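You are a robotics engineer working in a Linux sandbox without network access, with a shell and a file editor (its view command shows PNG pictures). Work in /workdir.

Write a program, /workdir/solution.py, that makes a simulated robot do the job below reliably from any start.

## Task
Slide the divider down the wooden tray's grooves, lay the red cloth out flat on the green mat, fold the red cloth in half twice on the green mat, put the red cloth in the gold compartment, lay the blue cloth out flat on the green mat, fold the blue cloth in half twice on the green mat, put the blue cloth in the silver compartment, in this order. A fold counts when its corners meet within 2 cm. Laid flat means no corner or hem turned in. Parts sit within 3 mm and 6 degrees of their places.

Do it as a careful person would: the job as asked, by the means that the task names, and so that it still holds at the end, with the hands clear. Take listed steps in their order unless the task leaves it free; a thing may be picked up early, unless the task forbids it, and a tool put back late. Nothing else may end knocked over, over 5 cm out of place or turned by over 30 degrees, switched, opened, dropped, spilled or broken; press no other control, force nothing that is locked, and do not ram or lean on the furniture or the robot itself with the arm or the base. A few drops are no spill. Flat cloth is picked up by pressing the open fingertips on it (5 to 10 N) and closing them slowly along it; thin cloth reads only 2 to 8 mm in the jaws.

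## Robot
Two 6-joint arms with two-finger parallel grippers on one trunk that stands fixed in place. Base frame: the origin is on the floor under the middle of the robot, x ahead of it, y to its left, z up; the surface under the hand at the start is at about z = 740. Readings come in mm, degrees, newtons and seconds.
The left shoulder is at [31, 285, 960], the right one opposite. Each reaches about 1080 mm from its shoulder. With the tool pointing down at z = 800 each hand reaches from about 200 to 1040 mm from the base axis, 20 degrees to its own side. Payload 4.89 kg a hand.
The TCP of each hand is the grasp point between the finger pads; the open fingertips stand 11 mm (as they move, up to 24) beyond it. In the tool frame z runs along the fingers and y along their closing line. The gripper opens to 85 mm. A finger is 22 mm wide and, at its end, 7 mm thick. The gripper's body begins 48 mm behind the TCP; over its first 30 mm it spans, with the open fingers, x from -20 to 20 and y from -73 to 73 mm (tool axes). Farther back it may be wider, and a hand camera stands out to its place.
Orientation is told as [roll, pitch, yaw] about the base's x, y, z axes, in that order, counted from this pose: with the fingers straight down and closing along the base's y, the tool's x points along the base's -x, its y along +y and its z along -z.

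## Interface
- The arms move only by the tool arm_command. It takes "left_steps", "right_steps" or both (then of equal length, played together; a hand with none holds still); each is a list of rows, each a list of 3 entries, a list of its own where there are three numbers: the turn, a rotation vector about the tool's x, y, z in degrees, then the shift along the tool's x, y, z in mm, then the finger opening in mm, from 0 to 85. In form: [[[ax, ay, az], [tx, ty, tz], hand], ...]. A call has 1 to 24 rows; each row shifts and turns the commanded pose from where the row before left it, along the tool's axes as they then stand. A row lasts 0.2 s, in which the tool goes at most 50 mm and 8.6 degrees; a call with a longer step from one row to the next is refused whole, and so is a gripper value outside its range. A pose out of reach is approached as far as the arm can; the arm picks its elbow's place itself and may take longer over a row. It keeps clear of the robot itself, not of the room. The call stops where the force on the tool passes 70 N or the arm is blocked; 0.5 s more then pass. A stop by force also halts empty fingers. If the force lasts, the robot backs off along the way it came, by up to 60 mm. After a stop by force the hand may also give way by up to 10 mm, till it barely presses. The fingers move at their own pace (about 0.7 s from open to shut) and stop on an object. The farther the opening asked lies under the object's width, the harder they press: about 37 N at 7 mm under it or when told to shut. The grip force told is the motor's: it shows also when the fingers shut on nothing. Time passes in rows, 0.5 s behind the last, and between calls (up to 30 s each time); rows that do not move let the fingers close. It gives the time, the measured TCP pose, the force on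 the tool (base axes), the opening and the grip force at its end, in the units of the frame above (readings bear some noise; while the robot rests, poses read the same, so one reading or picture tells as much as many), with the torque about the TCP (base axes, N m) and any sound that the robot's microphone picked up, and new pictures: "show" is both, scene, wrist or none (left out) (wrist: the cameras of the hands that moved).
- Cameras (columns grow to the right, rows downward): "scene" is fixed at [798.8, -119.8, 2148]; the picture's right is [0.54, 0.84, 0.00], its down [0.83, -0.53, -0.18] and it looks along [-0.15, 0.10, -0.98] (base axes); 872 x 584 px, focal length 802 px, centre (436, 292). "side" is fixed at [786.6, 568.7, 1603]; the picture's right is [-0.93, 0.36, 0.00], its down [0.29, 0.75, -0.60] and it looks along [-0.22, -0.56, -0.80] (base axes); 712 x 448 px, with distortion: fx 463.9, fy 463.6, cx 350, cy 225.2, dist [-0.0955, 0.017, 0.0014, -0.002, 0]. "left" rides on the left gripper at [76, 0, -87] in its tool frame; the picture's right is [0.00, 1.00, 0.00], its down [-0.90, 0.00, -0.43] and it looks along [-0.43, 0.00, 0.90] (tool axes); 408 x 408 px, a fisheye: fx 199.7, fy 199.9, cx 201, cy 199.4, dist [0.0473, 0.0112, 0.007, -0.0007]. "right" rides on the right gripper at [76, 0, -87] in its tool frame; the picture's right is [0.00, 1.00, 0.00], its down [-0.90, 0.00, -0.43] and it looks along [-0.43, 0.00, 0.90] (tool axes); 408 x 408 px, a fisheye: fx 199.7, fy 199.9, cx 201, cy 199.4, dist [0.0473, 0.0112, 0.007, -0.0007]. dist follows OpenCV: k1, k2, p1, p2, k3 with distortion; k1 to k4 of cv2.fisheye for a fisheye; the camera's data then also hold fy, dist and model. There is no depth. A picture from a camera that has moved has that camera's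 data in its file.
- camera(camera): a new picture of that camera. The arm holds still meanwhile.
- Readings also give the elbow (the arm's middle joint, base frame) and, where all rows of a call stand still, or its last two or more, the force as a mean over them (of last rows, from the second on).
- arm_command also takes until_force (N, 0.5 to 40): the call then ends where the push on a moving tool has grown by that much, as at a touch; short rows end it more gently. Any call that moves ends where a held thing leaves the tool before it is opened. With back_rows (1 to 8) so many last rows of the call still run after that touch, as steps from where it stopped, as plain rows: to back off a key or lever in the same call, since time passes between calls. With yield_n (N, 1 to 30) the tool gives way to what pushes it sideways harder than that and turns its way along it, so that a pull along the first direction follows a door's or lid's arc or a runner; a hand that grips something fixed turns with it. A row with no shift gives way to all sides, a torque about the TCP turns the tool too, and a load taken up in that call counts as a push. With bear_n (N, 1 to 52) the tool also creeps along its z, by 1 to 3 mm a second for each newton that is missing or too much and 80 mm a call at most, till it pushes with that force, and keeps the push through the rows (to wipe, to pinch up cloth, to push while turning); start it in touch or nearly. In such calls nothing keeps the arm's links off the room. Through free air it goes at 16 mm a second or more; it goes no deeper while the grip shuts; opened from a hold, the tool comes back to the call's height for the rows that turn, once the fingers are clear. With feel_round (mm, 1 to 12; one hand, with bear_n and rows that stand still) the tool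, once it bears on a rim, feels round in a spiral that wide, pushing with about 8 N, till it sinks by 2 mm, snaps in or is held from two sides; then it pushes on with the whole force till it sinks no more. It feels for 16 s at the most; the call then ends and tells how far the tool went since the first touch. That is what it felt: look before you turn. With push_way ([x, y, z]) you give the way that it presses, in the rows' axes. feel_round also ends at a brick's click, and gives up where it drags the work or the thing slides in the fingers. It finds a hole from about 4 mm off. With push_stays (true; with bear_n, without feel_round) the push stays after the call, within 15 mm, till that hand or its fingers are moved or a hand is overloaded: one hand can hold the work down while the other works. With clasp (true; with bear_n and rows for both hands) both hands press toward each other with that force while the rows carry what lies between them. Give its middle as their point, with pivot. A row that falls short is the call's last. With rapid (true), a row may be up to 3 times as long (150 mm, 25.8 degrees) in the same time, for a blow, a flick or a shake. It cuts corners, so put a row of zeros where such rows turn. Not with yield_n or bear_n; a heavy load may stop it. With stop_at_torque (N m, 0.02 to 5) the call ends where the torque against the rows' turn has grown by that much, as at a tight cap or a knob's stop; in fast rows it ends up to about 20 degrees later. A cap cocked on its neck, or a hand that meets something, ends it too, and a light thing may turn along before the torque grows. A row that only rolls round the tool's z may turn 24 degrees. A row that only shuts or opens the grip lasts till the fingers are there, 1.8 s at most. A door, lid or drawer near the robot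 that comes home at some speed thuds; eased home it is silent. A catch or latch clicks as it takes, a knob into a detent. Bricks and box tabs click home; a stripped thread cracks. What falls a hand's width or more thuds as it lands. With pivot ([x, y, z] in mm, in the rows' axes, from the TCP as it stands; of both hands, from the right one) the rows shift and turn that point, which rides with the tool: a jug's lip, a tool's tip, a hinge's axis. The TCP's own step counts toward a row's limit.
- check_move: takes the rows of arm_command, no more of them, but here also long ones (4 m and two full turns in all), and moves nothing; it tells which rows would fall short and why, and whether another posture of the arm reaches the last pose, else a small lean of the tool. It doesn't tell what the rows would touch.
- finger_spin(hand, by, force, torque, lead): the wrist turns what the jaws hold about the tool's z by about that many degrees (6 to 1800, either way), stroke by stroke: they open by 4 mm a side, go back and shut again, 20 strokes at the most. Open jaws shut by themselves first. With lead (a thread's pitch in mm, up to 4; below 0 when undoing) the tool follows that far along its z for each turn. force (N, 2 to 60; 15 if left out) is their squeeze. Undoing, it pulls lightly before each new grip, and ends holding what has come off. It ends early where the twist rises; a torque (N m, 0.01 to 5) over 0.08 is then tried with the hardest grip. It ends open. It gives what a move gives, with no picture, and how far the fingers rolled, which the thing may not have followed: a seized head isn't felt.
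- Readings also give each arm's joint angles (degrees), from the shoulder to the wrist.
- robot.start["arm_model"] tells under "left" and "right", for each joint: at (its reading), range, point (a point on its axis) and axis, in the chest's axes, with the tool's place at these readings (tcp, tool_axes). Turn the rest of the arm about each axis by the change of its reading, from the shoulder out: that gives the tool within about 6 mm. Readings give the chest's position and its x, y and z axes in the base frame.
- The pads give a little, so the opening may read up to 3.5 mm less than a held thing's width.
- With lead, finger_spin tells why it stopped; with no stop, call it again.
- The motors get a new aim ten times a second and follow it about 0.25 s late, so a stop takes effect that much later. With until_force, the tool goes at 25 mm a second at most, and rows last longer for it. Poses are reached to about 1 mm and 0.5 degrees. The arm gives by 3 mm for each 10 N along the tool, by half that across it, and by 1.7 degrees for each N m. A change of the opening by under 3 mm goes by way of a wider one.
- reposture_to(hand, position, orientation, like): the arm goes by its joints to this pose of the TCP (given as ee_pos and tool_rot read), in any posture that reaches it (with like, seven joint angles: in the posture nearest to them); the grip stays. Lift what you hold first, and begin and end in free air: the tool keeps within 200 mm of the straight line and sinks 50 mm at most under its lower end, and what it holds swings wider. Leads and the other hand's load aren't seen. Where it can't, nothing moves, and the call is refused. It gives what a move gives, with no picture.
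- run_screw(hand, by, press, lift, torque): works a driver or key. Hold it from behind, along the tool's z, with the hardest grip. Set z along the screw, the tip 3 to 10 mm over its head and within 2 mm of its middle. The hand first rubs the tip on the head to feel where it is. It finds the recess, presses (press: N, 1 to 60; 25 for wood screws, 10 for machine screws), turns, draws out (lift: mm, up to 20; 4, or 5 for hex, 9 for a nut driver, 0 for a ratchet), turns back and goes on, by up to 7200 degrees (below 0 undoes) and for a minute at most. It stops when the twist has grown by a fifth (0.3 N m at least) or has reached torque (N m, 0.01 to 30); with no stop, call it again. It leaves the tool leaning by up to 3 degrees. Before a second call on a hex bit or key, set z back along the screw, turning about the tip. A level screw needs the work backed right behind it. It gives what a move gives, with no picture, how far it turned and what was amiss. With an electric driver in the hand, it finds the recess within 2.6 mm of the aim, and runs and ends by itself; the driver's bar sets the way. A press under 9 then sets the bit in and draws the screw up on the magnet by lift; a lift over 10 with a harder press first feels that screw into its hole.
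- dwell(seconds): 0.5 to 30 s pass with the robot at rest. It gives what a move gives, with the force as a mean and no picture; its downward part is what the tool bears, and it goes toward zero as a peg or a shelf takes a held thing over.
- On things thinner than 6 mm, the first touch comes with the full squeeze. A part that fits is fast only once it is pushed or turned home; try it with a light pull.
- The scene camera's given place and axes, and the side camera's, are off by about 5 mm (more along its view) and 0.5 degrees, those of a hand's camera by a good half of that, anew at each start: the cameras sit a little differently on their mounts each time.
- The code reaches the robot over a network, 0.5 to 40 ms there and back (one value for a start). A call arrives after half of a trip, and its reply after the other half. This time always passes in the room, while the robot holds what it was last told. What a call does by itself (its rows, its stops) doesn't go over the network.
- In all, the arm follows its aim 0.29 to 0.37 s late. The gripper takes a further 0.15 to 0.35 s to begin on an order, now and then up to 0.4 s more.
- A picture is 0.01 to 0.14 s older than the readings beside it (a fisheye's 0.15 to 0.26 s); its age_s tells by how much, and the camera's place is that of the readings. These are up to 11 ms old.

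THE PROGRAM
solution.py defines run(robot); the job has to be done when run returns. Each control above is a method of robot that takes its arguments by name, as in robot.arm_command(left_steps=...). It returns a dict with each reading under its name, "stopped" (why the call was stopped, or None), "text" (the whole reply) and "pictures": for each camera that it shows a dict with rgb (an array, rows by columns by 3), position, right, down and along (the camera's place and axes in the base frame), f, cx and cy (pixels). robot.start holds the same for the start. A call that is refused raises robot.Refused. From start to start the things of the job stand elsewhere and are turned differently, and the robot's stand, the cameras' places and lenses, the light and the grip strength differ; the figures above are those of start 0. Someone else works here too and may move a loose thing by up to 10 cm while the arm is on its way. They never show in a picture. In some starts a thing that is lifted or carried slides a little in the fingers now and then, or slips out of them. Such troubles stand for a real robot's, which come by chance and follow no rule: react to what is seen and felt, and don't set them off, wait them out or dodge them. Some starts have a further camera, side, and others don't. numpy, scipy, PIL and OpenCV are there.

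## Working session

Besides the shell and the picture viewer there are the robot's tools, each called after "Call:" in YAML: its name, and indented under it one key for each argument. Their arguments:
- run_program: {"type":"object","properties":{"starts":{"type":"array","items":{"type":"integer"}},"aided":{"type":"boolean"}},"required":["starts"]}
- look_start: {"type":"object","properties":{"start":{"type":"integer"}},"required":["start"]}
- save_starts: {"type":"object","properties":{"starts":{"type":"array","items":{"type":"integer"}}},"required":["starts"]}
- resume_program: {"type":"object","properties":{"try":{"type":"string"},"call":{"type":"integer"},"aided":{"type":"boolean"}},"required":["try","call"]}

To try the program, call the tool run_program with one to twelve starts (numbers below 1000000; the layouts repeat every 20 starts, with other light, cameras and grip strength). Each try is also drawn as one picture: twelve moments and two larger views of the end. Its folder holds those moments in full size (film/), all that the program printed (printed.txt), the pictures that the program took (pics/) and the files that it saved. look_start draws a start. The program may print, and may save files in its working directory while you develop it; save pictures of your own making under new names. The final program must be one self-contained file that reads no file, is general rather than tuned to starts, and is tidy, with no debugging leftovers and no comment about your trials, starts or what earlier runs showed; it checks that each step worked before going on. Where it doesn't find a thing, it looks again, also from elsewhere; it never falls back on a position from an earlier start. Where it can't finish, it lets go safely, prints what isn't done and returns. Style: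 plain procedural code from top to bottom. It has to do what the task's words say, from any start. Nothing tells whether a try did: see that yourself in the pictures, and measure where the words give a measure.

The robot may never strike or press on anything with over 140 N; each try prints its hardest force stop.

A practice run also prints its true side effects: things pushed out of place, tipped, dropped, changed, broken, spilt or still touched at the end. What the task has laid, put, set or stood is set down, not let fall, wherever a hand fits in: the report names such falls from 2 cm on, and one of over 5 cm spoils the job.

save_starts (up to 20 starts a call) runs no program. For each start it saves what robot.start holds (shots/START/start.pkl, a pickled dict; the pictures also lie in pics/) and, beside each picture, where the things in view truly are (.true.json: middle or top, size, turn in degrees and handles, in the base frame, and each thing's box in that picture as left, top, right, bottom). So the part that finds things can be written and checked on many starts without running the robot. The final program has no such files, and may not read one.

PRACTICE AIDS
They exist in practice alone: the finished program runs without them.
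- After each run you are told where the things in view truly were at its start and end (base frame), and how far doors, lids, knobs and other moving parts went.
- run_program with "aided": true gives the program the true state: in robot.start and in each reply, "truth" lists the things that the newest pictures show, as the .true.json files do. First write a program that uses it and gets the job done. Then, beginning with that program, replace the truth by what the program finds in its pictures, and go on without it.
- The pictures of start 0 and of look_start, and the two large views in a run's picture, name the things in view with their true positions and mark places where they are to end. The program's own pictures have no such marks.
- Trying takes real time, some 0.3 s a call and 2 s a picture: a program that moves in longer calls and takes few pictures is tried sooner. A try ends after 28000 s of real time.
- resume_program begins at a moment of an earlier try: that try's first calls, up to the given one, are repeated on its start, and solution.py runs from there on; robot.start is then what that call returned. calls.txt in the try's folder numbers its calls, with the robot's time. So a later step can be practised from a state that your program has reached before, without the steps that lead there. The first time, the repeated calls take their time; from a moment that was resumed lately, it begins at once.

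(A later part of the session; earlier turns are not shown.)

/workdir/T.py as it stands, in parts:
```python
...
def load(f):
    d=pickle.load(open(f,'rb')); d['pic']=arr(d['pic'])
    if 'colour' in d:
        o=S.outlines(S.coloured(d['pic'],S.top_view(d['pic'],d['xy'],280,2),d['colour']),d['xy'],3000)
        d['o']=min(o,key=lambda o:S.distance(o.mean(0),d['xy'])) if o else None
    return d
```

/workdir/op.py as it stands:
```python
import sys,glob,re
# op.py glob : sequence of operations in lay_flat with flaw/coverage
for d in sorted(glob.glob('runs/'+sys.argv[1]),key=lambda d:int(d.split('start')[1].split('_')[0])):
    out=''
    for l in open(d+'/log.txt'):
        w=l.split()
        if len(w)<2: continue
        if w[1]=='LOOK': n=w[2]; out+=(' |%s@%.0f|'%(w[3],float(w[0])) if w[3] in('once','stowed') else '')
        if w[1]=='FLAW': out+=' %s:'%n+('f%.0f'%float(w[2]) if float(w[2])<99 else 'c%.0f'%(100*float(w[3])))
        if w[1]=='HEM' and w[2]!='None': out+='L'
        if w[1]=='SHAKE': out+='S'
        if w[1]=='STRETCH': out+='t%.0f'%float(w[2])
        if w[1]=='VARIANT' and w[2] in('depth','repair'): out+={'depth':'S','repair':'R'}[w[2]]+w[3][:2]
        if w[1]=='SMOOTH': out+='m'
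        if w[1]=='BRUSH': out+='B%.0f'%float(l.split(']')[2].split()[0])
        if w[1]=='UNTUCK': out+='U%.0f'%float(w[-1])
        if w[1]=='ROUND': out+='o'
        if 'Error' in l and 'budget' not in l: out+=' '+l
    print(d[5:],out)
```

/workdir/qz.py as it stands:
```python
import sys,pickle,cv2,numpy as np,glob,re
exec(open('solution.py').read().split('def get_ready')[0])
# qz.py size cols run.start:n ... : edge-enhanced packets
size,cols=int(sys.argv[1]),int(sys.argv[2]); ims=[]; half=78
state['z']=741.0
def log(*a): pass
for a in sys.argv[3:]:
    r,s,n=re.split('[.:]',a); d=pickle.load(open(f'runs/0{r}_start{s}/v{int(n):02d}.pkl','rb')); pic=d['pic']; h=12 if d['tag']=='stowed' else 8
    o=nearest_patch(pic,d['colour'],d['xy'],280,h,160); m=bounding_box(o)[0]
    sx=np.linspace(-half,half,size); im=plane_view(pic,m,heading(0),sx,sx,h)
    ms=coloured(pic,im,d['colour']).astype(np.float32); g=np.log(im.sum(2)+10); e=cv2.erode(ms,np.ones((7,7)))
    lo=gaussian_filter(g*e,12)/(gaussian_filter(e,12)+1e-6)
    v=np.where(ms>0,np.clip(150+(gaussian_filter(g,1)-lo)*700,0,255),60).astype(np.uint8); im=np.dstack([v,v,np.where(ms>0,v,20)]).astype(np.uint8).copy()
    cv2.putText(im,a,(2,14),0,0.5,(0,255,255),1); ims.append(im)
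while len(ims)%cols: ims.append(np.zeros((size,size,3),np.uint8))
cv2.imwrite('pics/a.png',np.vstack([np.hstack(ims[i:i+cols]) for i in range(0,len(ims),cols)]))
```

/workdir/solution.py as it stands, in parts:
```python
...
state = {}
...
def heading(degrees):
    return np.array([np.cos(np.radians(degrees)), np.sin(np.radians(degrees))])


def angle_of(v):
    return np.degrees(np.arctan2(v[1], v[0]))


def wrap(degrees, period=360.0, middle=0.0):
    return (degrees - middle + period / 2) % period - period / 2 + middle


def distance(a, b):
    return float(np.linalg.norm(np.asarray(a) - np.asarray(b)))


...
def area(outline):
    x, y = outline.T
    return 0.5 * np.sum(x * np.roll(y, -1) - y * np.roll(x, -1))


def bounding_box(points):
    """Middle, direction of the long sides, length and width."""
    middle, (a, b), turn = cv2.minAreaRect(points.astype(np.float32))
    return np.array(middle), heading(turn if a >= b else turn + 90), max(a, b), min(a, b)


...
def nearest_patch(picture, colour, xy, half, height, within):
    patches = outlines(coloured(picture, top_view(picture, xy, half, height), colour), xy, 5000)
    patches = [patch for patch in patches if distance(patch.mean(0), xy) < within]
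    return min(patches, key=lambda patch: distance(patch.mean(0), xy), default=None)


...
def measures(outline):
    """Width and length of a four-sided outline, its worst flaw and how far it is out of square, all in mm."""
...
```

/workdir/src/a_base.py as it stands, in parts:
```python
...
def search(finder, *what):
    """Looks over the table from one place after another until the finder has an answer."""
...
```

```bash
cd /workdir; python3 - <<'EOF'
import re
last=''
for n in '012 013 014 015 016 019 020 021 023 024 025 026'.split():
    s=open(f'src/b_cloth_{n}.py').read()
    m=re.search(r'^def fold_again\(.*?(?=^def )',s,re.S|re.M)
    t=m.group(0).strip() if m else 'none: '+str(re.findall(r'^def (fold\w*)',s,re.M))
    if t!=last: print('#####',n); print(t)
    last=t
EOF
```

```text
##### 012
def fold_again(outline):
    """Halves it again: the left hand takes the lower layer by its free strip, the right hand the crease."""
    lean, inset = variant('hem', (0, -14), (6, -3), (11, 0))
    stagger = variant('stagger2', 4, 12, 20)
    opening = variant('opening2', 30, 38)
    middles = side_middles(four_corners(outline)[0])
    k = np.argmax(middles @ heading(45))
    along = unit(middles[k] - middles[k - 2])
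    middle = (middles[k - 1] + middles[k - 3]) / 2 - across(along) * stagger / 2
    reach = (outline[np.abs((outline - middle) @ across(along)) < opening / 2 + 7] - middle) @ along
    a = middle + along * (np.median(reach[reach > 0]) - inset - HALF_FINGER)
    b = middle + along * (np.median(reach[reach < 0]) + 2 + HALF_FINGER)
    spots, turn = side_by_side(a, b, (lean, 10 if lean < 5 else 8))
    fold_over(spots, turn, opening, 8, 0)
##### 013
def fold_again(outline):
    """Halves it again: the left hand takes the lower layer by its free strip, the right hand the crease."""
    lean, inset = variant('hem', (6, -3), (11, 0), (8, 1))
    stagger = 10
    opening = variant('opening2', 40, 50)
    middles = side_middles(four_corners(outline)[0])
    k = np.argmax(middles @ heading(45))
    along = unit(middles[k] - middles[k - 2])
    middle = (middles[k - 1] + middles[k - 3]) / 2 - across(along) * stagger / 2
    reach = (outline[np.abs((outline - middle) @ across(along)) < opening / 2 + 7] - middle) @ along
    a = middle + along * (np.median(reach[reach > 0]) - inset - HALF_FINGER)
    b = middle + along * (np.median(reach[reach < 0]) + 2 + HALF_FINGER)
    spots, turn = side_by_side(a, b, (lean, 8))
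    fold_over(spots, turn, opening, 8, 0)
##### 014
def fold_again(outline):
    """Halves it again: the left hand takes the lower layer by its free strip, the right hand the crease."""
    lean, inset = variant('hem', (11, 0), (8, 1))
    stagger = variant('stagger2', 0, 6)
    opening = variant('opening2', 40, 50)
    middles = side_middles(four_corners(outline)[0])
    k = np.argmax(middles @ heading(45))
    along = unit(middles[k] - middles[k - 2])
    middle = (middles[k - 1] + middles[k - 3]) / 2 - across(along) * stagger / 2
    reach = (outline[np.abs((outline - middle) @ across(along)) < opening / 2 + 7] - middle) @ along
    a = middle + along * (np.median(reach[reach > 0]) - inset - HALF_FINGER)
    b = middle + along * (np.median(reach[reach < 0]) + 2 + HALF_FINGER)
    spots, turn = side_by_side(a, b, (lean, 8))
    fold_over(spots, turn, opening, 8, 0)
##### 015
def fold_again(outline):
    """Takes the near end of the halved cloth and lays it over onto the far end."""
    opening = variant('opening2', 24, 32)
    over = variant('over', 0, 6)
    way, points = tracks(outline, heading(-45))
    a, b = (edge_ahead(outline, xy, way) - way * (opening - 3 - over) for xy in points)
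    held = take_edge(outline, -way, opening, 5)
    if held is None:
        return
    spots, turn, start, span = held
    end, end_turn, rise = (a + b) / 2, angle_of(a - b) - 90, distance(start, (a + b) / 2) / 2
    log('FLIP', start, end, [edge_ahead(outline, xy, way) for xy in points])  #dbg
    carry(spots, [(start + (end - start) * share, height, turn + (end_turn - turn) * share, span, tilt)
                  for share, height, tilt in ((0.1, 28, 5), (0.5, 0.88 * rise, 20), (0.85, 42, 38), (1, 16, 43))],
          step=20, rest=1)
    film(HANDS, 'flipped')  #dbg
    let_slide_off(way, opening / 2 + 8)
##### 016
def fold_again(outline):
    """Halves the strip. The left hand leans, so that its fingertips bear on the margin of the lower layer."""
    opening = variant('opening2', 34, 42)
    a, b = cross_line(outline, heading(45))
    along = unit(a - b)
    middle = (a + b) / 2 - across(along) * 2.5
    a, b = (np.mean([edge_ahead(outline, middle + across(along) * side * opening / 2, way) for side in (-1, 1)], 0)
            for way in (along, -along))
    lean = variant('lean', 20, 30)
    inset = variant('inset', 0, 3)
    spots, _ = side_by_side(a - along * (inset + HALF_FINGER * np.cos(np.radians(lean))), b + along * 13, (lean, 6))
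    log('EDGE', a, along)  #dbg
    if not pinch(spots, opening):
        return iron_out(HANDS, opening)
    film(HANDS, 'pinched')  #dbg
    fold(spots, opening, 0)
##### 019
def fold_again(outline):
    """Halves the strip. The left hand leans, so that its fingertips bear on the margin of the lower layer."""
    opening = variant('opening2', 42, 42, 36)
    a, b = cross_line(outline, heading(45))
    along = unit(a - b)
    middle = (a + b) / 2
    a, b = (np.mean([edge_ahead(outline, middle + across(along) * side * opening / 2, way) for side in (-1, 1)], 0)
            for way in (along, -along))
    lean = 30
    inset = variant('inset', 0, -2)
    spots, _ = side_by_side(a - along * (inset + HALF_FINGER * np.cos(np.radians(lean))), b + along * 13, (lean, 6))
    log('EDGE', a, along)  #dbg
    if not pinch(spots, opening):
        return iron_out(HANDS, opening)
    fold(spots, opening, 0)
##### 020
def fold_again(outline):
    """Halves the strip. The left hand leans, so that its fingertips bear on the margin of the lower layer."""
    opening = variant('opening2', 42, 36)
    a, b = cross_line(outline, heading(45))
    along = unit(a - b)
    middle = (a + b) / 2
    a, b = (np.mean([edge_ahead(outline, middle + across(along) * side * opening / 2, way) for side in (-1, 1)], 0)
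            for way in (along, -along))
    lean = 30
    inset = variant('inset', 1, 3)
    spots, _ = side_by_side(a - along * (inset + HALF_FINGER * np.cos(np.radians(lean))), b + along * 13, (lean, 6))
    log('EDGE', a, along)  #dbg
    if not pinch(spots, opening):
        return iron_out(HANDS, opening)
    fold(spots, opening, 0)
##### 021
def fold_again(outline):
    """Halves the strip. Its crease is lifted first, which arches both layers under the left hand."""
    opening = variant('opening2', 46, 64)
    a, b = cross_line(outline, heading(45))
    along = unit(a - b)
    spots, _ = side_by_side(a - along * variant('inset', 16, 24), b + along * 16, (4, 21))
    lift = variant('lift', 0, 25, 25)
    if lift:
        if not pinch({'right': spots['right']}, opening):
            return iron_out(HANDS, opening)
        move({'right': [shifted('right', along * 3, lift)]}, step=15)
    if not pinch({'left': spots['left']} if lift else spots, opening):
        move({'right': [shifted('right', -along * 3, 4 - lift)]}, step=15)
        return iron_out(HANDS, opening)
    save(snap('left'), 'pinched')  #dbg
    fold(spots, opening, 0)
##### 023
def fold_again(outline):
    """Halves the strip. It is dragged by its crease during the pinch, so that the mat can't hold the lower layer back."""
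    opening = 42
    a, b = cross_line(outline, heading(45))
    along = unit(a - b)
    spots, _ = side_by_side(a - along * 16, b + along * 14, (6, 19))
    if not pinch(spots, opening, drag=-along * variant('drag', 45, 70)):
        return iron_out(HANDS, opening)
    save(snap('left'), 'pinched')  #dbg
    fold(spots, opening, 0, state['mat'])
##### 024
def fold_again(outline):
    """Halves the strip. The left hand leans, so that the corners of its fingertips bear on the lower layer."""
    opening = 42
    edge, crease, along = strip_middle(outline, opening)
    spots, _ = side_by_side(edge - along * 13, crease + along * 13, (30, 6))
    if not pinch(spots, opening):
        return iron_out(HANDS, opening)
    save(snap('left'), 'pinched')  #dbg
    fold(spots, opening, 0, state['mat'])
##### 025
def fold_again(outline):
    """Halves the strip. Both hands pinch it near its crease, where the lower layer follows the upper one."""
    kind, reach, opening = variant('kind', ('slide', 48, 50), ('slide', 58, 50), ('over', 72, 42), ('hop', 52, 42), ('over', 56, 42))
    edge, crease, along = strip_middle(outline, opening)
    lean = (135 - (reach - 14)) / 4 + 1.5
    spots, _ = side_by_side(crease + along * reach, crease + along * 14, (lean, lean))
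    if not pinch(spots, opening):
        return iron_out(HANDS, opening)
    save(snap('left'), 'pinched')  #dbg
    if kind != 'over':
        height, gap = (3, 16) if kind == 'slide' else (14, 26)
        if kind == 'hop':
            move({h: [tip_pose(tip_of(h), 28, axes_of(h)), tip_pose(tip_of(h), height, axes_of(h))] for h in HANDS}, step=15, rest=1)
        else:
            move({h: [tip_pose(tip_of(h), height, axes_of(h))] for h in HANDS}, rest=1)
        move({'left': [(None, None, gap)]}, rest=1)
        spots, _ = side_by_side(edge - along * 16, crease + along * 14, (6, lean))
        move({'left': [tip_pose(spots['left'][0], height, spots['left'][1])]}, step=12, rest=2)
        save(snap('left'), 'slid')  #dbg
        move({'left': [(None, None, 0)]}, rest=1)
        squeeze(HANDS)
        log('REGRIP', [opening_of(h) for h in HANDS])  #dbg
    fold(spots, opening, 0, state['mat'])
##### 026
def fold_again(outline):
    """Halves the strip. Both hands pinch it near its crease, where the lower layer follows the upper one."""
    kind, reach, opening = variant('kind', ('over', 86, 42), ('hop', 70, 42), ('over', 78, 36), ('hop', 70, 42))
    edge, crease, along = strip_middle(outline, opening)
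    lean = (135 - (reach - 14)) / 4 + 1.5
    spots, _ = side_by_side(crease + along * reach, crease + along * 14, (lean, lean))
    if not pinch(spots, opening):
        return iron_out(HANDS, opening)
    save(snap('left'), 'pinched')  #dbg
    if kind == 'hop':
        move({h: [tip_pose(tip_of(h), height, axes_of(h)) for height in (30, 13)] for h in HANDS}, step=15, rest=1)
        spots, _ = side_by_side(edge - along * 18, crease + along * 14, (6, lean))
        for _ in range(2):
            move({'left': [(None, None, 28)]}, rest=1)
            move({'left': [tip_pose(spots['left'][0], 13, spots['left'][1])]}, step=12, rest=2)
            save(snap('left'), 'slid')  #dbg
            move({'left': [(None, None, 0)]}, rest=1)
            log('REGRIP', [opening_of(h) for h in HANDS])  #dbg
            if opening_of('left') < CROSSWISE:
                break
        squeeze(HANDS)
    fold(spots, opening, 0, state['mat'])
```

```bash
cd /workdir; cat qe.py | head -30; python3 qe.py '023_*' '024_*' '025_*' '026_*' '027_*' | cut -c1-150
```

```text
import sys,pickle,cv2,numpy as np,glob,re
exec(open('solution.py').read().split('def get_ready')[0])
state['z']=741.0
def log(*a): pass
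def meas(r,n,h):
    d=pickle.load(open(f'{r}/v{int(n):02d}.pkl','rb')); pic=d['pic']
    o=nearest_patch(pic,d['colour'],d['xy'],280,h,160)
    if o is None: return None
    w,l,fl,ask=measures(o); m,way=bounding_box(o)[:2]; th=wrap(angle_of(way),90)
    p=[o[np.argmax(o@heading(th+a))] for a in (15,75)]
    cm=crease_map(pic,d['xy'],d['colour'],h); c=(m-d['xy']+280).astype(int); cr=cm[c[0]-45:c[0]+46,c[1]-45:c[1]+46]
    return distance(*p),w,l,fl,ask,cr.max()-np.percentile(cr,10),d['truth']['top_z']-741 if d['truth'] else 0
for g in sys.argv[1:]:
  out=[]
  for r in sorted(glob.glob('runs/'+g),key=lambda d:(d[:8],int(d.split('start')[1].split('_')[0]))):
    txt=open(r+'/log.txt').read(); T=re.findall(r'LOOK (\d+) (\w+)',txt)
    for i,(n,tag) in enumerate(T):
        if tag=='again' and T[i-1][1]!='again':
            a=meas(r,n,8)
            if a is None: continue
            j=i-2 if T[i-1][1]=='after' else i-1
            seg=txt[txt.index('LOOK %s '%T[j][0]):txt.index('LOOK %s '%n)]
            ok=a[0]<20 and a[2]<134 and a[3]<10.5 and a[4]<14
            out.append((''.join(re.findall(r'VARIANT (.*)',seg)).replace(' ',''),'%-9s'%(r[6:8]+'.'+r.split('start')[1]+':'+n),'OK' if ok else '--','d%2.0f %.0fx%.0f f%2.0f a%2.0f c%.1f t%.0f'%a,''.join(re.findall(r'(?:PINCH|REGRIP) (\[.*?\])',seg)).replace(' ','')))
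  for o in sorted(out): print(*o[1:],o[0])
  print(g,sum(o[2]=='OK' for o in out),len(out))
23.10:14  OK d 4 123x132 f 7 a10 c2.2 t23 [2.3,1.4] drag45
23.5:8    -- d71 132x132 f17 a 6 c2.2 t31 [8.6,1.8] drag45
23.6:16   OK d 3 126x130 f 3 a 4 c1.2 t23 [3.0,1.9] drag45
23.6:34   -- d70 132x136 f20 a19 c2.6 t27 [1.8,2.1] drag45
23.8:30   -- d22 128x132 f 7 a 1 c1.8 t18 [2.8,2.3] drag45
23.9:13   -- d94 146x162 f32 a96 c2.7 t34 [1.8,1.6] drag45
23.0:10   -- d69 129x135 f19 a17 c2.0 t32 [2.0,1.9] drag70
23.0:35   OK d10 126x128 f 2 a 9 c0.7 t18 [2.8,2.0] drag70
23.1:9    -- d70 134x143 f23 a30 c3.4 t32 [2.0,2.2] drag70
23.2:9    -- d29 126x128 f 4 a 8 c1.8 t22 [3.0,4.0] drag70
23.3:29   -- d85 136x144 f21 a36 c2.6 t26 [1.8,7.9] drag70
23.3:38   -- d46 134x135 f14 a16 c1.4 t30 [2.0,1.9] drag70
23.3:8    -- d16 125x135 f 6 a 3 c2.1 t19 [2.6,2.1] drag70
23.4:25   -- d33 129x131 f11 a15 c3.1 t30 [2.2,2.5] drag70
23.7:26   OK d 4 128x130 f 4 a 4 c0.6 t16 [2.8,2.0] drag70
23.7:9    OK d 3 124x127 f 2 a 2 c0.6 t13 [2.3,2.2] drag70
23.8:14   OK d 9 123x131 f 4 a 3 c2.2 t22 [2.9,2.3] drag70
023_* 6 17
24.13:17  -- d25 128x134 f10 a 5 c3.3 t26 [1.9,2.4] 
24.14:25  -- d 2 129x131 f11 a 3 c3.0 t30 [2.5,1.6] 
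24.15:13  -- d49 128x132 f13 a 2 c3.1 t24 [1.8,1.7] 
24.16:27  -- d25 124x131 f 8 a 3 c1.8 t26 [2.5,2.1] 
24.17:9   -- d31 128x134 f12 a10 c2.4 t24 [1.6,2.4] 
24.18:17  -- d40 129x133 f13 a 4 c2.3 t22 [1.1,2.3] 
24.19:9   OK d 4 126x129 f 6 a 4 c4.8 t23 [2.5,1.5] 
24.20:12  -- d42 127x127 f12 a 5 c5.6 t39 [1.9,1.5] 
24.21:12  -- d25 123x133 f 7 a 3 c1.6 t24 [2.3,2.7] 
24.21:32  OK d 4 125x132 f 9 a 1 c4.5 t31 [2.3,1.9] 
24.22:25  -- d27 126x128 f 8 a 4 c1.2 t23 [2.9,2.4] 
24.23:15  OK d 3 123x131 f 7 a 3 c4.8 t21 [2.4,2.0] 
24.23:27  -- d83 139x141 f18 a42 c2.0 t31 [7.7,1.6] 
024_* 3 13
25.11:10  OK d18 123x133 f 5 a 2 c1.8 t24 [2.4,6.8][2.2,5.8] kind['hop',52,42]
25.7:23   -- d26 128x129 f 6 a 2 c2.4 t19 [2.2,2.3][2.8,2.3] kind['hop',52,42]
25.8:14   -- d42 130x134 f11 a 1 c2.9 t22 [2.2,2.1][2.9,2.1] kind['hop',52,42]
25.2:9    -- d34 132x133 f12 a 0 c3.4 t25 [2.4,2.9] kind['over',56,42]
25.0:11   -- d26 125x129 f 6 a 3 c2.7 t20 [2.5,2.3] kind['over',72,42]
25.3:16   -- d30 128x131 f12 a 5 c1.9 t16 [2.4,1.8] kind['over',72,42]
25.9:14   OK d11 121x129 f 4 a 9 c1.0 t21 [2.5,2.2] kind['over',72,42]
25.4:11   -- d61 129x139 f16 a14 c6.8 t39 [2.3,2.7][2.3,2.3] kind['slide',48,50]
25.6:9    -- d71 136x137 f16 a22 c4.8 t21 [3.3,1.8][7.9,1.8] kind['slide',48,50]
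25.10:13  OK d 2 125x127 f 2 a 3 c1.1 t17 [2.5,2.5][2.8,2.5] kind['slide',58,50]
025_* 3 10
26.12:9   -- d71 121x146 f18 a17 c3.6 t25 [8.4,2.1][2.9,2.1] kind['hop',70,42]
26.15:22  -- d64 137x137 f18 a28 c3.7 t23 [2.5,2.2][8.9,2.2][8.3,2.2] kind['hop',70,42]
26.16:23  -- d45 133x134 f13 a13 c1.3 t19 [2.1,2.3][2.0,2.3] kind['hop',70,42]
26.16:8   -- d47 129x134 f11 a 4 c4.5 t17 [2.1,1.9][2.6,1.9] kind['hop',70,42]
26.18:16  -- d50 132x134 f13 a 4 c3.2 t21 [2.6,1.6][2.9,1.6] kind['hop',70,42]
26.19:11  -- d21 126x141 f 7 a 7 c4.0 t20 [1.8,1.9][2.8,1.9] kind['hop',70,42]
26.20:8   -- d63 136x137 f20 a17 c4.0 t19 [2.0,2.5][2.7,2.0] kind['hop',70,42]
26.21:11  OK d 4 126x128 f 2 a 7 c2.8 t20 [3.2,1.8] kind['over',78,36]
26.23:13  -- d109 141x149 f35 a83 c4.9 t51 [1.2,1.5] kind['over',78,36]
26.13:10  -- d71 127x137 f21 a16 c2.8 t30 [1.9,1.5] kind['over',86,42]
26.17:19  -- d26 122x131 f 9 a 2 c3.2 t25 [1.9,1.6] kind['over',86,42]
026_* 1 11
27.24:10  -- d25 126x141 f12 a 1 c4.4 t19 [1.8,1.6] kind[72,42,4.5]release[14,14,6]
27.26:17  -- d46 121x137 f13 a 5 c2.0 t30 [8.5,2.8] kind[72,42,4.5]release[14,14,6]
27.31:12  -- d23 129x129 f10 a10 c2.9 t20 [2.4,1.8] kind[72,42,4.5]release[14,14,6]
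27.34:32  -- d55 128x139 f15 a 0 c10.5 t31 [1.9,1.9] kind[72,42,4.5]release[14,14,6]
27.28:42  -- d28 128x131 f 6 a 3 c1.3 t23 [2.8,2.7] kind[72,42,4.5]release[20,26,18]
27.29:27  -- d 3 123x134 f 2 a11 c4.6 t22 [2.4,2.2] kind[72,42,4.5]release[20,26,18]
27.30:10  -- d28 129x136 f13 a 3 c4.1 t22 [3.0,2.5] kind[72,42,4.5]release[20,26,18]
27.34:40  -- d36 131x132 f 8 a 6 c10.3 t25 [2.4,2.5] kind[72,42,4.5]release[20,26,18]
27.32:44  -- d36 127x130 f 9 a 5 c1.9 t29 [2.4,1.8] kind[72,42,7]release[14,14,6]
27.26:26  -- d25 131x131 f 9 a 0 c2.9 t29 [2.2,2.0] kind[72,42,7]release[20,26,18]
27.28:13  -- d27 127x127 f 5 a 1 c2.9 t21 [2.5,2.5] kind[72,42,7]release[20,26,18]
27.29:8   -- d61 121x144 f16 a 8 c4.3 t30 [2.4,2.8] kind[72,42,7]release[20,26,18]
27.31:30  -- d34 121x137 f 7 a 6 c4.7 t30 [2.6,2.2] kind[72,42,7]release[20,26,18]
27.33:22  OK d12 125x130 f 3 a 1 c0.8 t26 [2.7,2.0] kind[72,42,7]release[20,26,18]
27.24:19  -- d41 126x136 f 9 a 6 c7.0 t26 [7.6,1.6] kind[79,38,7]release[14,14,6]
27.29:18  -- d68 130x139 f17 a14 c2.9 t31 [1.7,2.4] kind[79,38,7]release[14,14,6]
27.32:17  OK d12 123x127 f 3 a 0 c0.8 t16 [2.1,2.6] kind[79,38,7]release[14,14,6]
27.32:37  -- d32 125x136 f14 a 6 c2.4 t33 [1.7,1.8] kind[79,38,7]release[14,14,6]
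27.34:18  OK d 4 122x129 f 3 a 1 c2.4 t23 [2.1,2.4] kind[79,38,7]release[14,14,6]
27.35:18  -- d98 142x152 f36 a72 c6.3 t40 [1.6,1.6] kind[79,38,7]release[14,14,6]
27.25:9   OK d 2 129x131 f 6 a12 c1.0 t21 [2.0,2.3] kind[79,38,7]release[20,26,18]
27.27:11  OK d 4 128x129 f 4 a 4 c0.9 t18 [2.5,2.5] kind[79,38,7]release[20,26,18]
27.27:28  OK d 4 127x129 f 2 a 8 c2.1 t17 [2.5,2.0] kind[79,38,7]release[20,26,18]
27.33:9   -- d29 128x131 f11 a 2 c2.6 t20 [2.4,2.1] kind[79,38,7]release[20,26,18]
027_* 6 24
```

```bash
cd /workdir; python3 qz.py 310 6 23.8:30 23.2:9 23.4:25 24.13:17 24.16:27 24.17:9 24.21:12 24.22:25 25.7:23 25.2:9 25.0:11 25.3:16 26.17:19 27.31:12 27.28:42 27.32:44 27.26:26 27.28:13 27.33:9 27.32:37 27.30:10 27.31:30 23.3:8 25.11:10
```

```text
(no output)
```

View /workdir/pics/a.png

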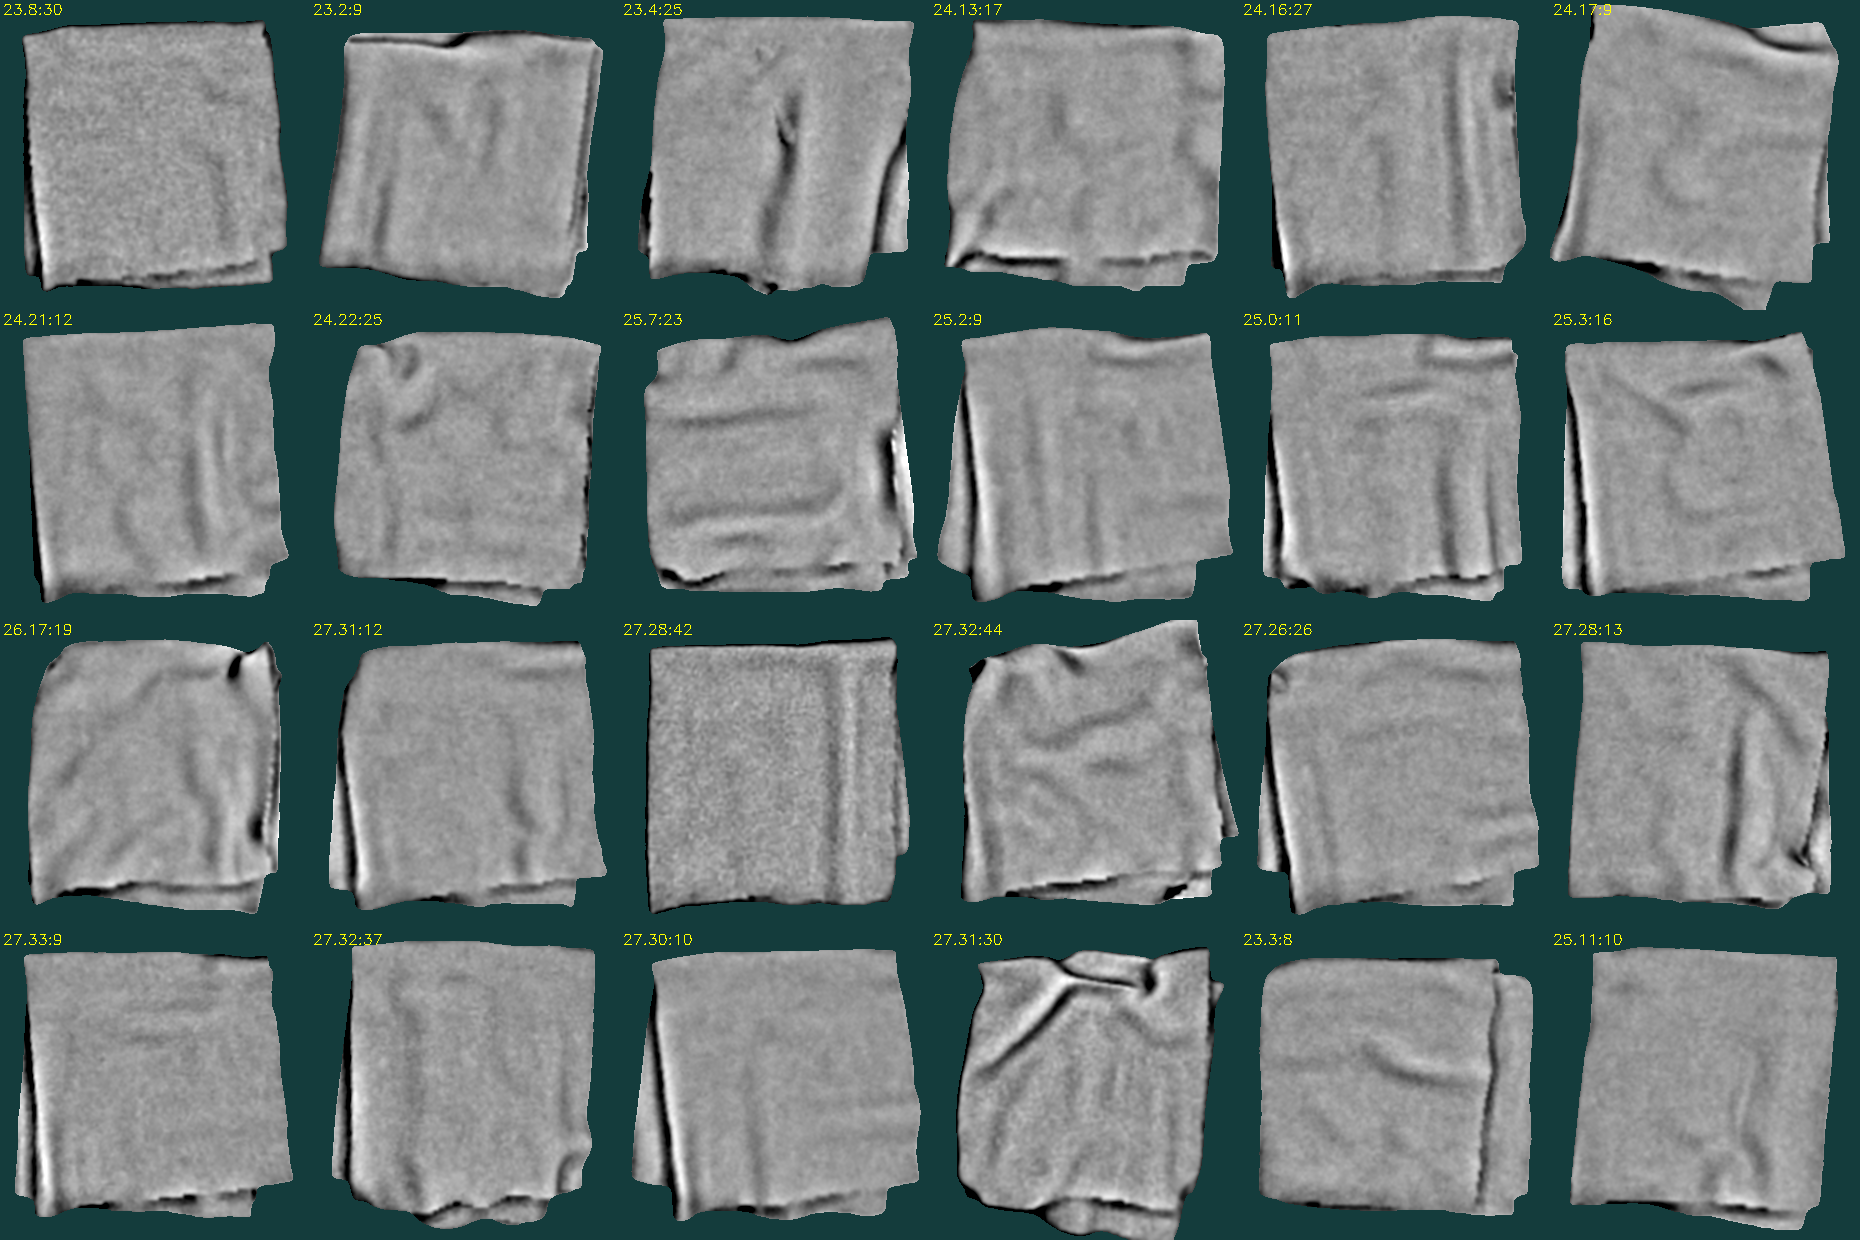

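```bash
cd /workdir; python3 op.py '027_*' | cut -c1-420 | head -70
```

```text
027_start24  2:c20S 3:c63L 4:c84m 5:c88t44 6:f29t12 7:f4 |once@202|S 11:c43L 12:c58L 13:f25m 14:f6 |once@366|S 20:c61S 21:c52L 22:c68m 23:c80Lo 24:c80L 25:f34B21 26:c43L 27:c43S 28:c36S 29:c46S 30:c32S 31:c33S 32:c36S 33:c27S 34:c40L 35:c32S
027_start25  2:c20S 3:c41L 4:c43L 5:f28m 6:f6 |once@259| |stowed@345| 13:c27S 14:c38L 15:c76m 16:f18t12 17:f18t12 18:f15t7 19:f18t6 20:f17B18 21:f15t15 22:f6 |once@545| 25:c78m 26:c86t30 27:c87L 28:c80t46 29:c85t29 30:c86L 31:f28m 32:f22t4 33:f25t6 34:f23B19 35:f19t15 36:f19t7 37:f19t4 38:f18L 39:f25t25 40:f21t9 41:f21B19 42:f26t16 43:f16t11 44:f20t10 45:f18t8 46:f17L
027_start26  2:c20S 3:c61L 4:c81m 5:c87t42 6:c86Lo 7:c85L 8:f13m 9:f4 |once@240| 11:f26m 12:f5 |once@318|S 18:c60L 19:c66L 20:f26m 21:f14B12 22:f9t9 23:f3 |once@603|S 27:c41L 29:c36L 30:c36S 31:c41L 32:c75m 33:c78t35 34:c79L 35:f28m 36:f19t9 37:f20t10 38:f19t5 39:f19B12 40:f19L
027_start27  2:c19S 3:c51L 4:c64Lo 5:c65L 6:f32m 7:f9t9 8:f6 |once@244| |stowed@306| 14:c24S 15:c45S 16:c45S 17:c39L 18:c71m 19:c80t49 20:f28t17 21:f32t10 22:f15t8 23:f18L 24:c84m 25:f7 |once@593| |stowed@652|
027_start28  2:c20S 3:c36L 4:c43L 5:c65L 6:c83m 7:f14t14 8:f10t10 9:f6B7 10:f4 |once@333| |stowed@399| 16:c25S 17:c43L 18:f20m 19:f12B10 20:f11t8 21:f15B12 22:f10t10 23:f10L 24:f13m 25:f12B11 26:c55L 27:f18m 28:f10t6 29:f12B8 30:f11t8 31:f11L 32:f16m 33:f10B9 34:f10t8 35:f11L 36:f10m 37:f11B9 38:f10t10 39:f4 |once@891| |stowed@993|
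027_start29  2:c20S 3:c48L 4:c83m 5:f3 |once@175|S 9:c44L 10:c62L 11:f22m 12:f9t9 13:f10t8 14:f7B7 15:f6 |once@398|S 19:c31S 20:c35L 21:c82m 22:f14t14 23:f17t17 24:f5 |once@605|S 28:c62L 29:c71m 30:c74S 31:c58S 32:c47S 33:c42S 34:c43S 35:c28S 36:c35L 37:c32S
027_start30  2:c20S 3:c40L 4:c46L 5:c88m 6:f7t5 7:f8 |once@233|S 11:c28L 12:c27L 13:c26L 14:c25L 15:c21L 16:c28L 17:c41S 18:c42L 19:c38L 20:c50L 21:c61L 22:c84m 23:f10t9 24:f10t8 25:f9B10 26:f8t6 27:f8t6 28:f9t5 29:f8B6 30:f10t7 31:f9L 32:f13m
027_start31  2:c20S 3:c58L 4:c79m 5:c83t47 6:c85t27 7:c84L 8:f38m 9:f6 |once@252| |stowed@340| 15:c24S 16:c43L 17:c70m 18:c75t66 19:c80Lo 20:c83L 21:f22m 22:f10B9 23:f10L 24:f11m 25:f12B9 26:f10t10 27:f8 |once@633|S 31:c65L 32:c67L 33:c63L 34:c81m 35:f31t31 36:c86L 37:f25m 38:f18t13 39:f18t8 40:f19B9 41:f26t22 42:f20B15 43:f17L
027_start32  2:c20S 3:c36L 4:c46L 5:c80m 6:f17t8 7:f8t8 8:f8t7 9:f11L 10:f24m 11:f10t6 12:f8t5 13:f9t5 14:f9 |once@348| |stowed@418| 20:c24S 21:c29L 22:c36L 23:c78m 24:f36t28 25:f34t14 26:f22t11 27:f25t14 28:f20t7 29:f20B9 30:f22t8 31:f21L 32:f22m 33:f7t7 34:f2 |once@754|S 38:c32L 39:c87m 40:f10t10 41:f7 |once@952| |stowed@1023|
027_start33  2:c20S 3:c43L 4:c64L 5:f8m 6:f5 |once@214| |stowed@272| 12:c24S 13:c31L 15:c37L 16:c67L 17:c84m 18:f7t7 19:f4 |once@499| |stowed@575|
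027_start34  2:c20S 3:c39L 4:c38L 5:c74m 6:f32t12 7:f26t8 8:f28t5 9:f28B15 10:f25L 11:f36m 12:f12t8 13:f12B11 14:f7t7 15:f3 |once@357| |stowed@432| 21:c25S 22:c45L 23:c71m 24:c85t42 25:c84L 26:f32m 27:f12B10 28:f9t9 29:f8 |once@647|S 33:c67Lo 34:c70L 35:f18m 36:f10t10 37:f9 |once@801|S 41:c58L 42:c75t61 43:c75Lo 44:c77L
027_start35  2:c20S 3:c39L 4:c38S 5:c31S 6:c30S 7:c57L 8:c71m 9:c84t56 10:c87t32 11:f52t30 12:c88Lo 13:c87L 14:c84m 15:f6 |once@578|S 19:c67Lo 20:c68L 21:c83m 22:f14t14 23:f11t11 24:f6 |once@759| 26:c44L 27:c46L 28:c48L 29:c84m 30:f12t7 31:f15t4 32:f12B8
```

```bash
cd /workdir; python3 tr.py 230 8 027_start24:25-35 027_start29:28-37 027_start30:11-21; grep -E 'LOOK|PINCH|SHAKE|SPAN|HEM' runs/027_start29/log.txt | tail -42 | cut -c1-120
```

```text
 625.8 PINCH [2.4, 2.2] [28, 28]
 638.8 LOOK 26 after area 16982.4 box [141.5, 128.4] mid [620.2, 26.5] top 763.0
 640.7 LOOK 27 again area 16530.4 box [140.2, 127.5] mid [620.5, 25.9] top 763.0
 640.7 SHAKE [662.6, 49.7] 0
 653.4 PINCH [1.5] [27]
 671.5 LOOK 28 it0 area 40121.8 box [311.1, 186.1] mid [627.2, 28.7] top 774.0
 671.5 HEM [[513.7, 56.4], [498.3, -60.0], [0.991, -0.132]]
 688.3 PINCH [2.1, 1.5] [28, 26]
 692.2 SPAN 89.7 from 88.4
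 706.2 LOOK 29 it1 area 45730.2 box [251.2, 233.6] mid [613.0, 58.8] top 766.0
 720.5 LOOK 30 it2 area 47514.6 box [256.8, 233.7] mid [640.8, 52.2] top 768.0
 720.5 HEM None
 720.5 SHAKE [743.4, 104.7] 0
 732.5 PINCH [1.9] [27]
 751.6 LOOK 31 it3 area 37337.6 box [222.8, 217.6] mid [645.3, 58.9] top 782.0
 751.6 HEM None
 751.6 SHAKE [580.8, -40.9] 0
 761.7 PINCH [1.9] [28]
 779.8 LOOK 32 it4 area 30190.0 box [276.6, 155.2] mid [621.6, -28.3] top 784.0
 779.8 HEM None
 779.8 SHAKE [545.7, -37.2] 0
 795.6 PINCH [1.9] [28]
 813.0 LOOK 33 it5 area 27366.2 box [251.0, 171.3] mid [615.4, -37.2] top 803.0
 813.0 HEM None
 813.0 SHAKE [508.6, -64.4] 2.4000000953674316
 828.5 PINCH [2.4] [27]
 845.5 LOOK 34 it6 area 27575.7 box [253.1, 155.6] mid [597.2, -46.6] top 806.0
 845.5 HEM None
 845.5 SHAKE [487.7, -23.8] 1.0
 861.9 PINCH [1.9] [28]
 879.3 LOOK 35 it7 area 17906.7 box [191.8, 121.7] mid [565.9, -56.1] top 806.0
 879.3 HEM None
 879.3 SHAKE [639.2, -66.4] 0
 889.9 PINCH [2.1] [28]
 906.3 LOOK 36 it8 area 22347.1 box [284.8, 119.8] mid [528.5, -80.9] top 788.0
 906.3 HEM [[623.9, -50.9], [498.0, -171.7], [-0.692, 0.722]]
 920.9 PINCH [0.0, 1.5] [23, 28]
 928.9 PINCH [1.7] [28]
 946.8 LOOK 37 it9 area 20655.6 box [219.5, 175.1] mid [620.7, 63.3] top 775.0
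 946.8 HEM None
 946.8 SHAKE [531.6, 128.3] 4.400000095367432
 957.5 PINCH [1.8] [28]
```

View /workdir/pics/a.png

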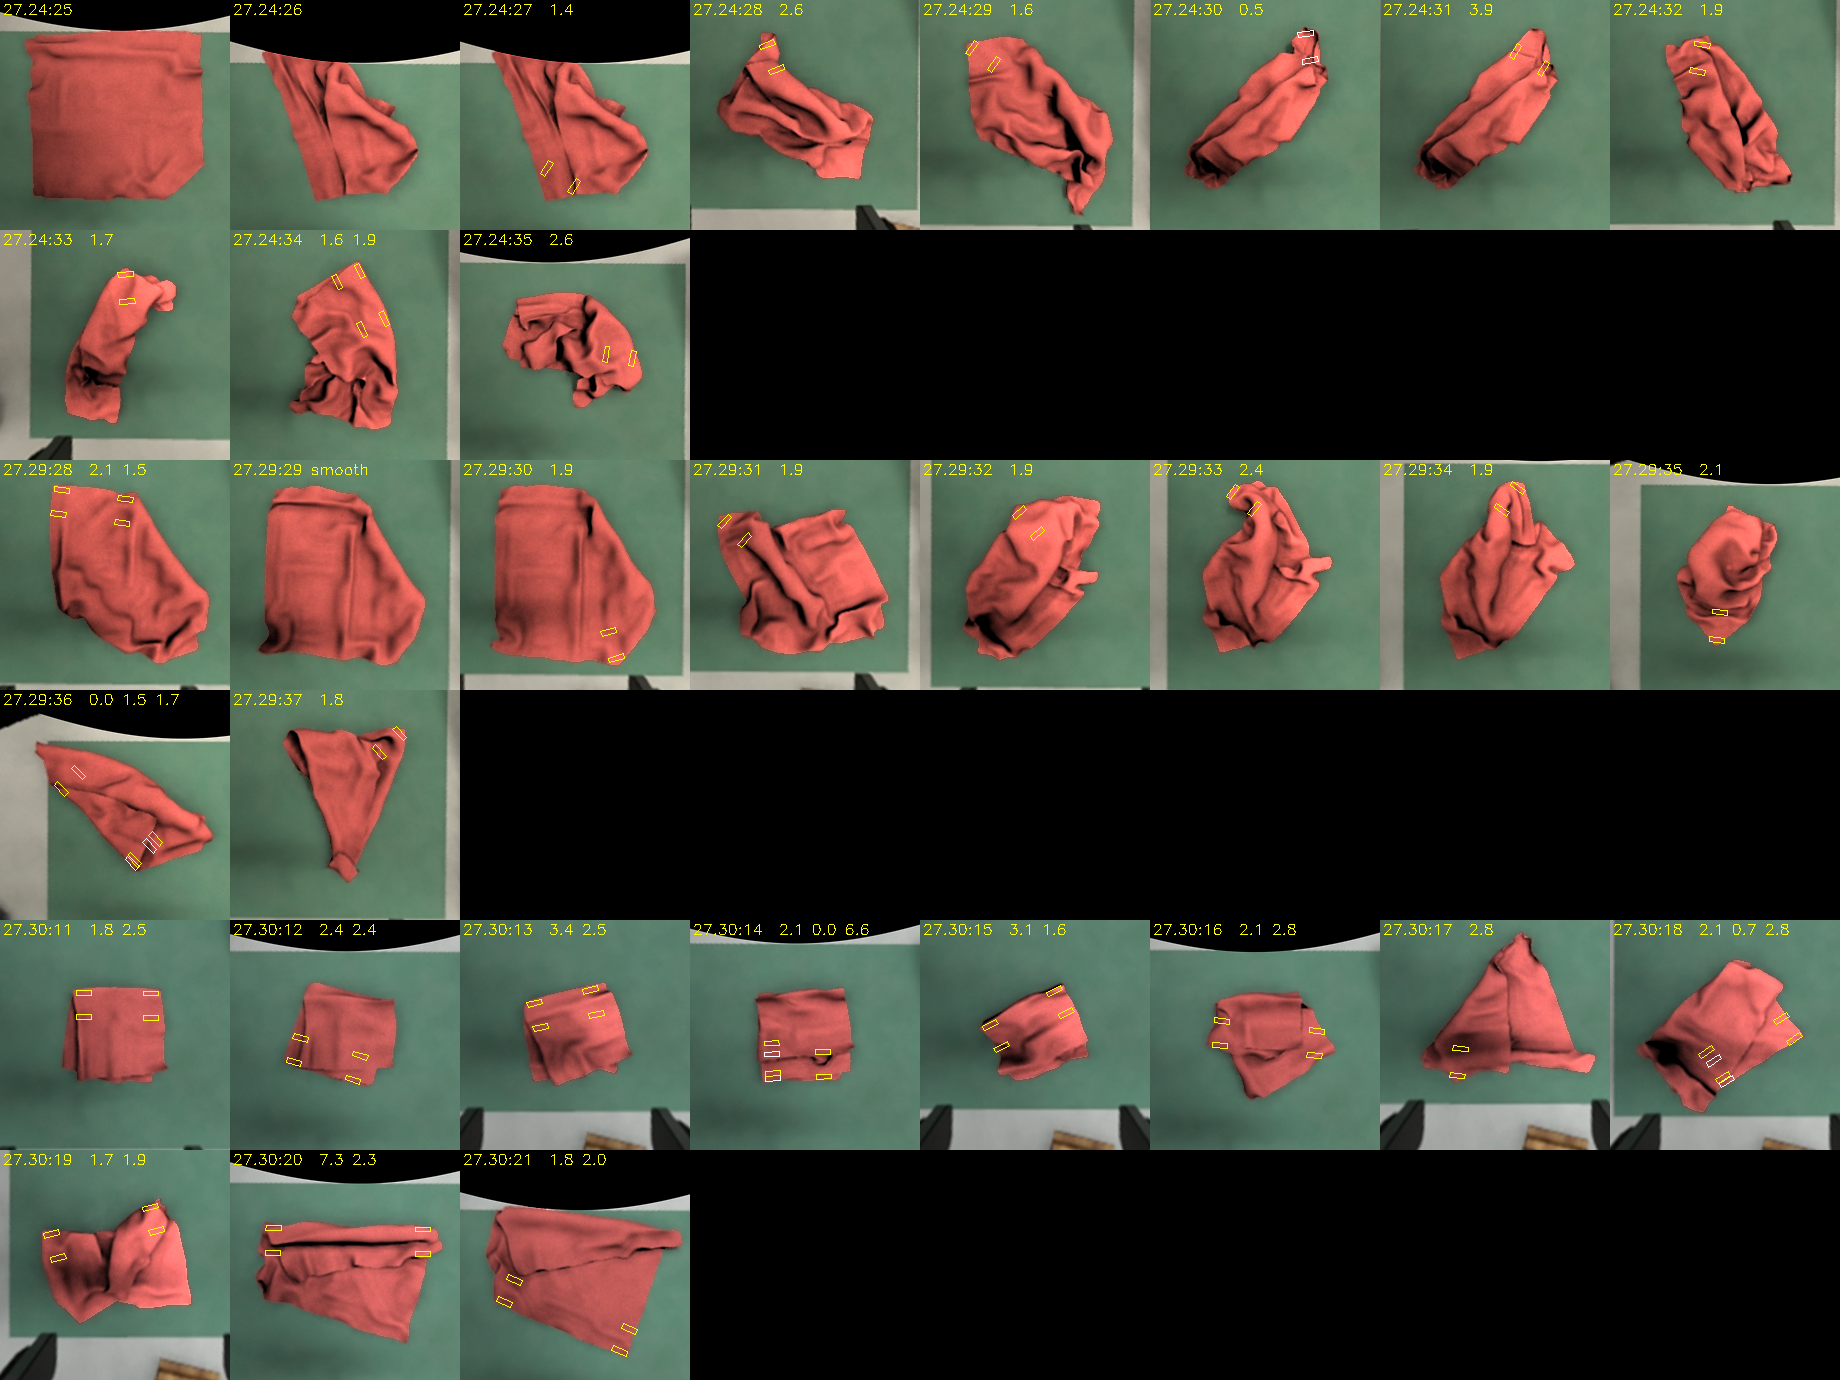

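```bash
cd /workdir; cat > hd.py <<'EOF'
import sys,glob,pickle,cv2,numpy as np,re,os
exec(open('solution.py').read().split('def get_ready')[0])
state['z']=741
def log(*a): pass
def spread(o,th):
    return distance(*[o[np.argmax(o@heading(th+a))] for a in (15,75)])
out=[]
for g in sys.argv[1:]:
 for d in sorted(glob.glob('runs/'+g),key=lambda d:int(d.split('start')[1])):
    S=sorted(glob.glob(d+'/s*.pkl'),key=lambda f:int(re.search(r'/s(\d+)',f)[1]))
    L=[f for i,f in enumerate(S) if 'landed' in f and 'hung' in S[i-1]]
    txt=open(d+'/log.txt').read()
    N=[]
    for m in re.finditer(r'VARIANT release \[(14|20),',txt):
        T=re.findall(r'LOOK (\d+) (\w+)',txt[m.end():])[:2]
        N.append(int(T[1][0] if len(T)>1 and T[1][1]=='again' else T[0][0]))
    for f,n in zip(L,N):
        v=pickle.load(open('%s/v%02d.pkl'%(d,n),'rb')); pic=pickle.load(open(f,'rb'))['pic']
        o=nearest_patch(v['pic'],v['colour'],v['xy'],280,8,160); th=wrap(angle_of(bounding_box(o)[1]),90)
        mat=np.array([614,15.]); h=nearest_patch(pic,v['colour'],mat+[50,70],70,6,160)
        if h is None: print('none'); continue
        out.append((spread(o,th),'%s:%d'%(d[6:],n),'final d%.0f f%.0f'%(spread(o,th),measures(o)[2]),'held d%.0f d%.0f area %.0f'%(spread(h,0),distance(*[h[np.argmax(h@heading(a))] for a in (30,65)]),area(h))))
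for o in sorted(out): print(*o[1:])
EOF
python3 hd.py '027_*'
```

```text
27_start25:9 final d2 f6 held d15 d2 area 7182
27_start29:27 final d3 f2 held d50 d10 area 7300
27_start34:18 final d4 f3 held d12 d3 area 7669
27_start27:11 final d4 f4 held d6 d2 area 7213
27_start27:28 final d4 f2 held d57 d2 area 7071
27_start33:22 final d12 f3 held d39 d36 area 7907
27_start32:17 final d12 f3 held d41 d35 area 7611
27_start31:12 final d23 f10 held d14 d3 area 7895
27_start26:26 final d25 f9 held d35 d35 area 7324
27_start24:10 final d25 f12 held d58 d53 area 8507
27_start28:13 final d27 f5 held d33 d22 area 7560
27_start30:10 final d28 f13 held d28 d22 area 7630
27_start28:42 final d28 f6 held d67 d34 area 8176
27_start33:9 final d29 f11 held d42 d2 area 7076
27_start32:37 final d32 f14 held d87 d52 area 8232
27_start31:30 final d34 f7 held d62 d8 area 7688
27_start32:44 final d36 f9 held d62 d36 area 7991
27_start34:40 final d36 f8 held d68 d67 area 8767
27_start24:19 final d41 f9 held d88 d64 area 7251
27_start26:17 final d46 f13 held d45 d41 area 6489
27_start34:32 final d55 f15 held d81 d81 area 9482
27_start29:8 final d61 f16 held d43 d1 area 6715
27_start29:18 final d68 f17 held d66 d2 area 6864
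27_start35:18 final d98 f36 held d56 d5 area 6383
```

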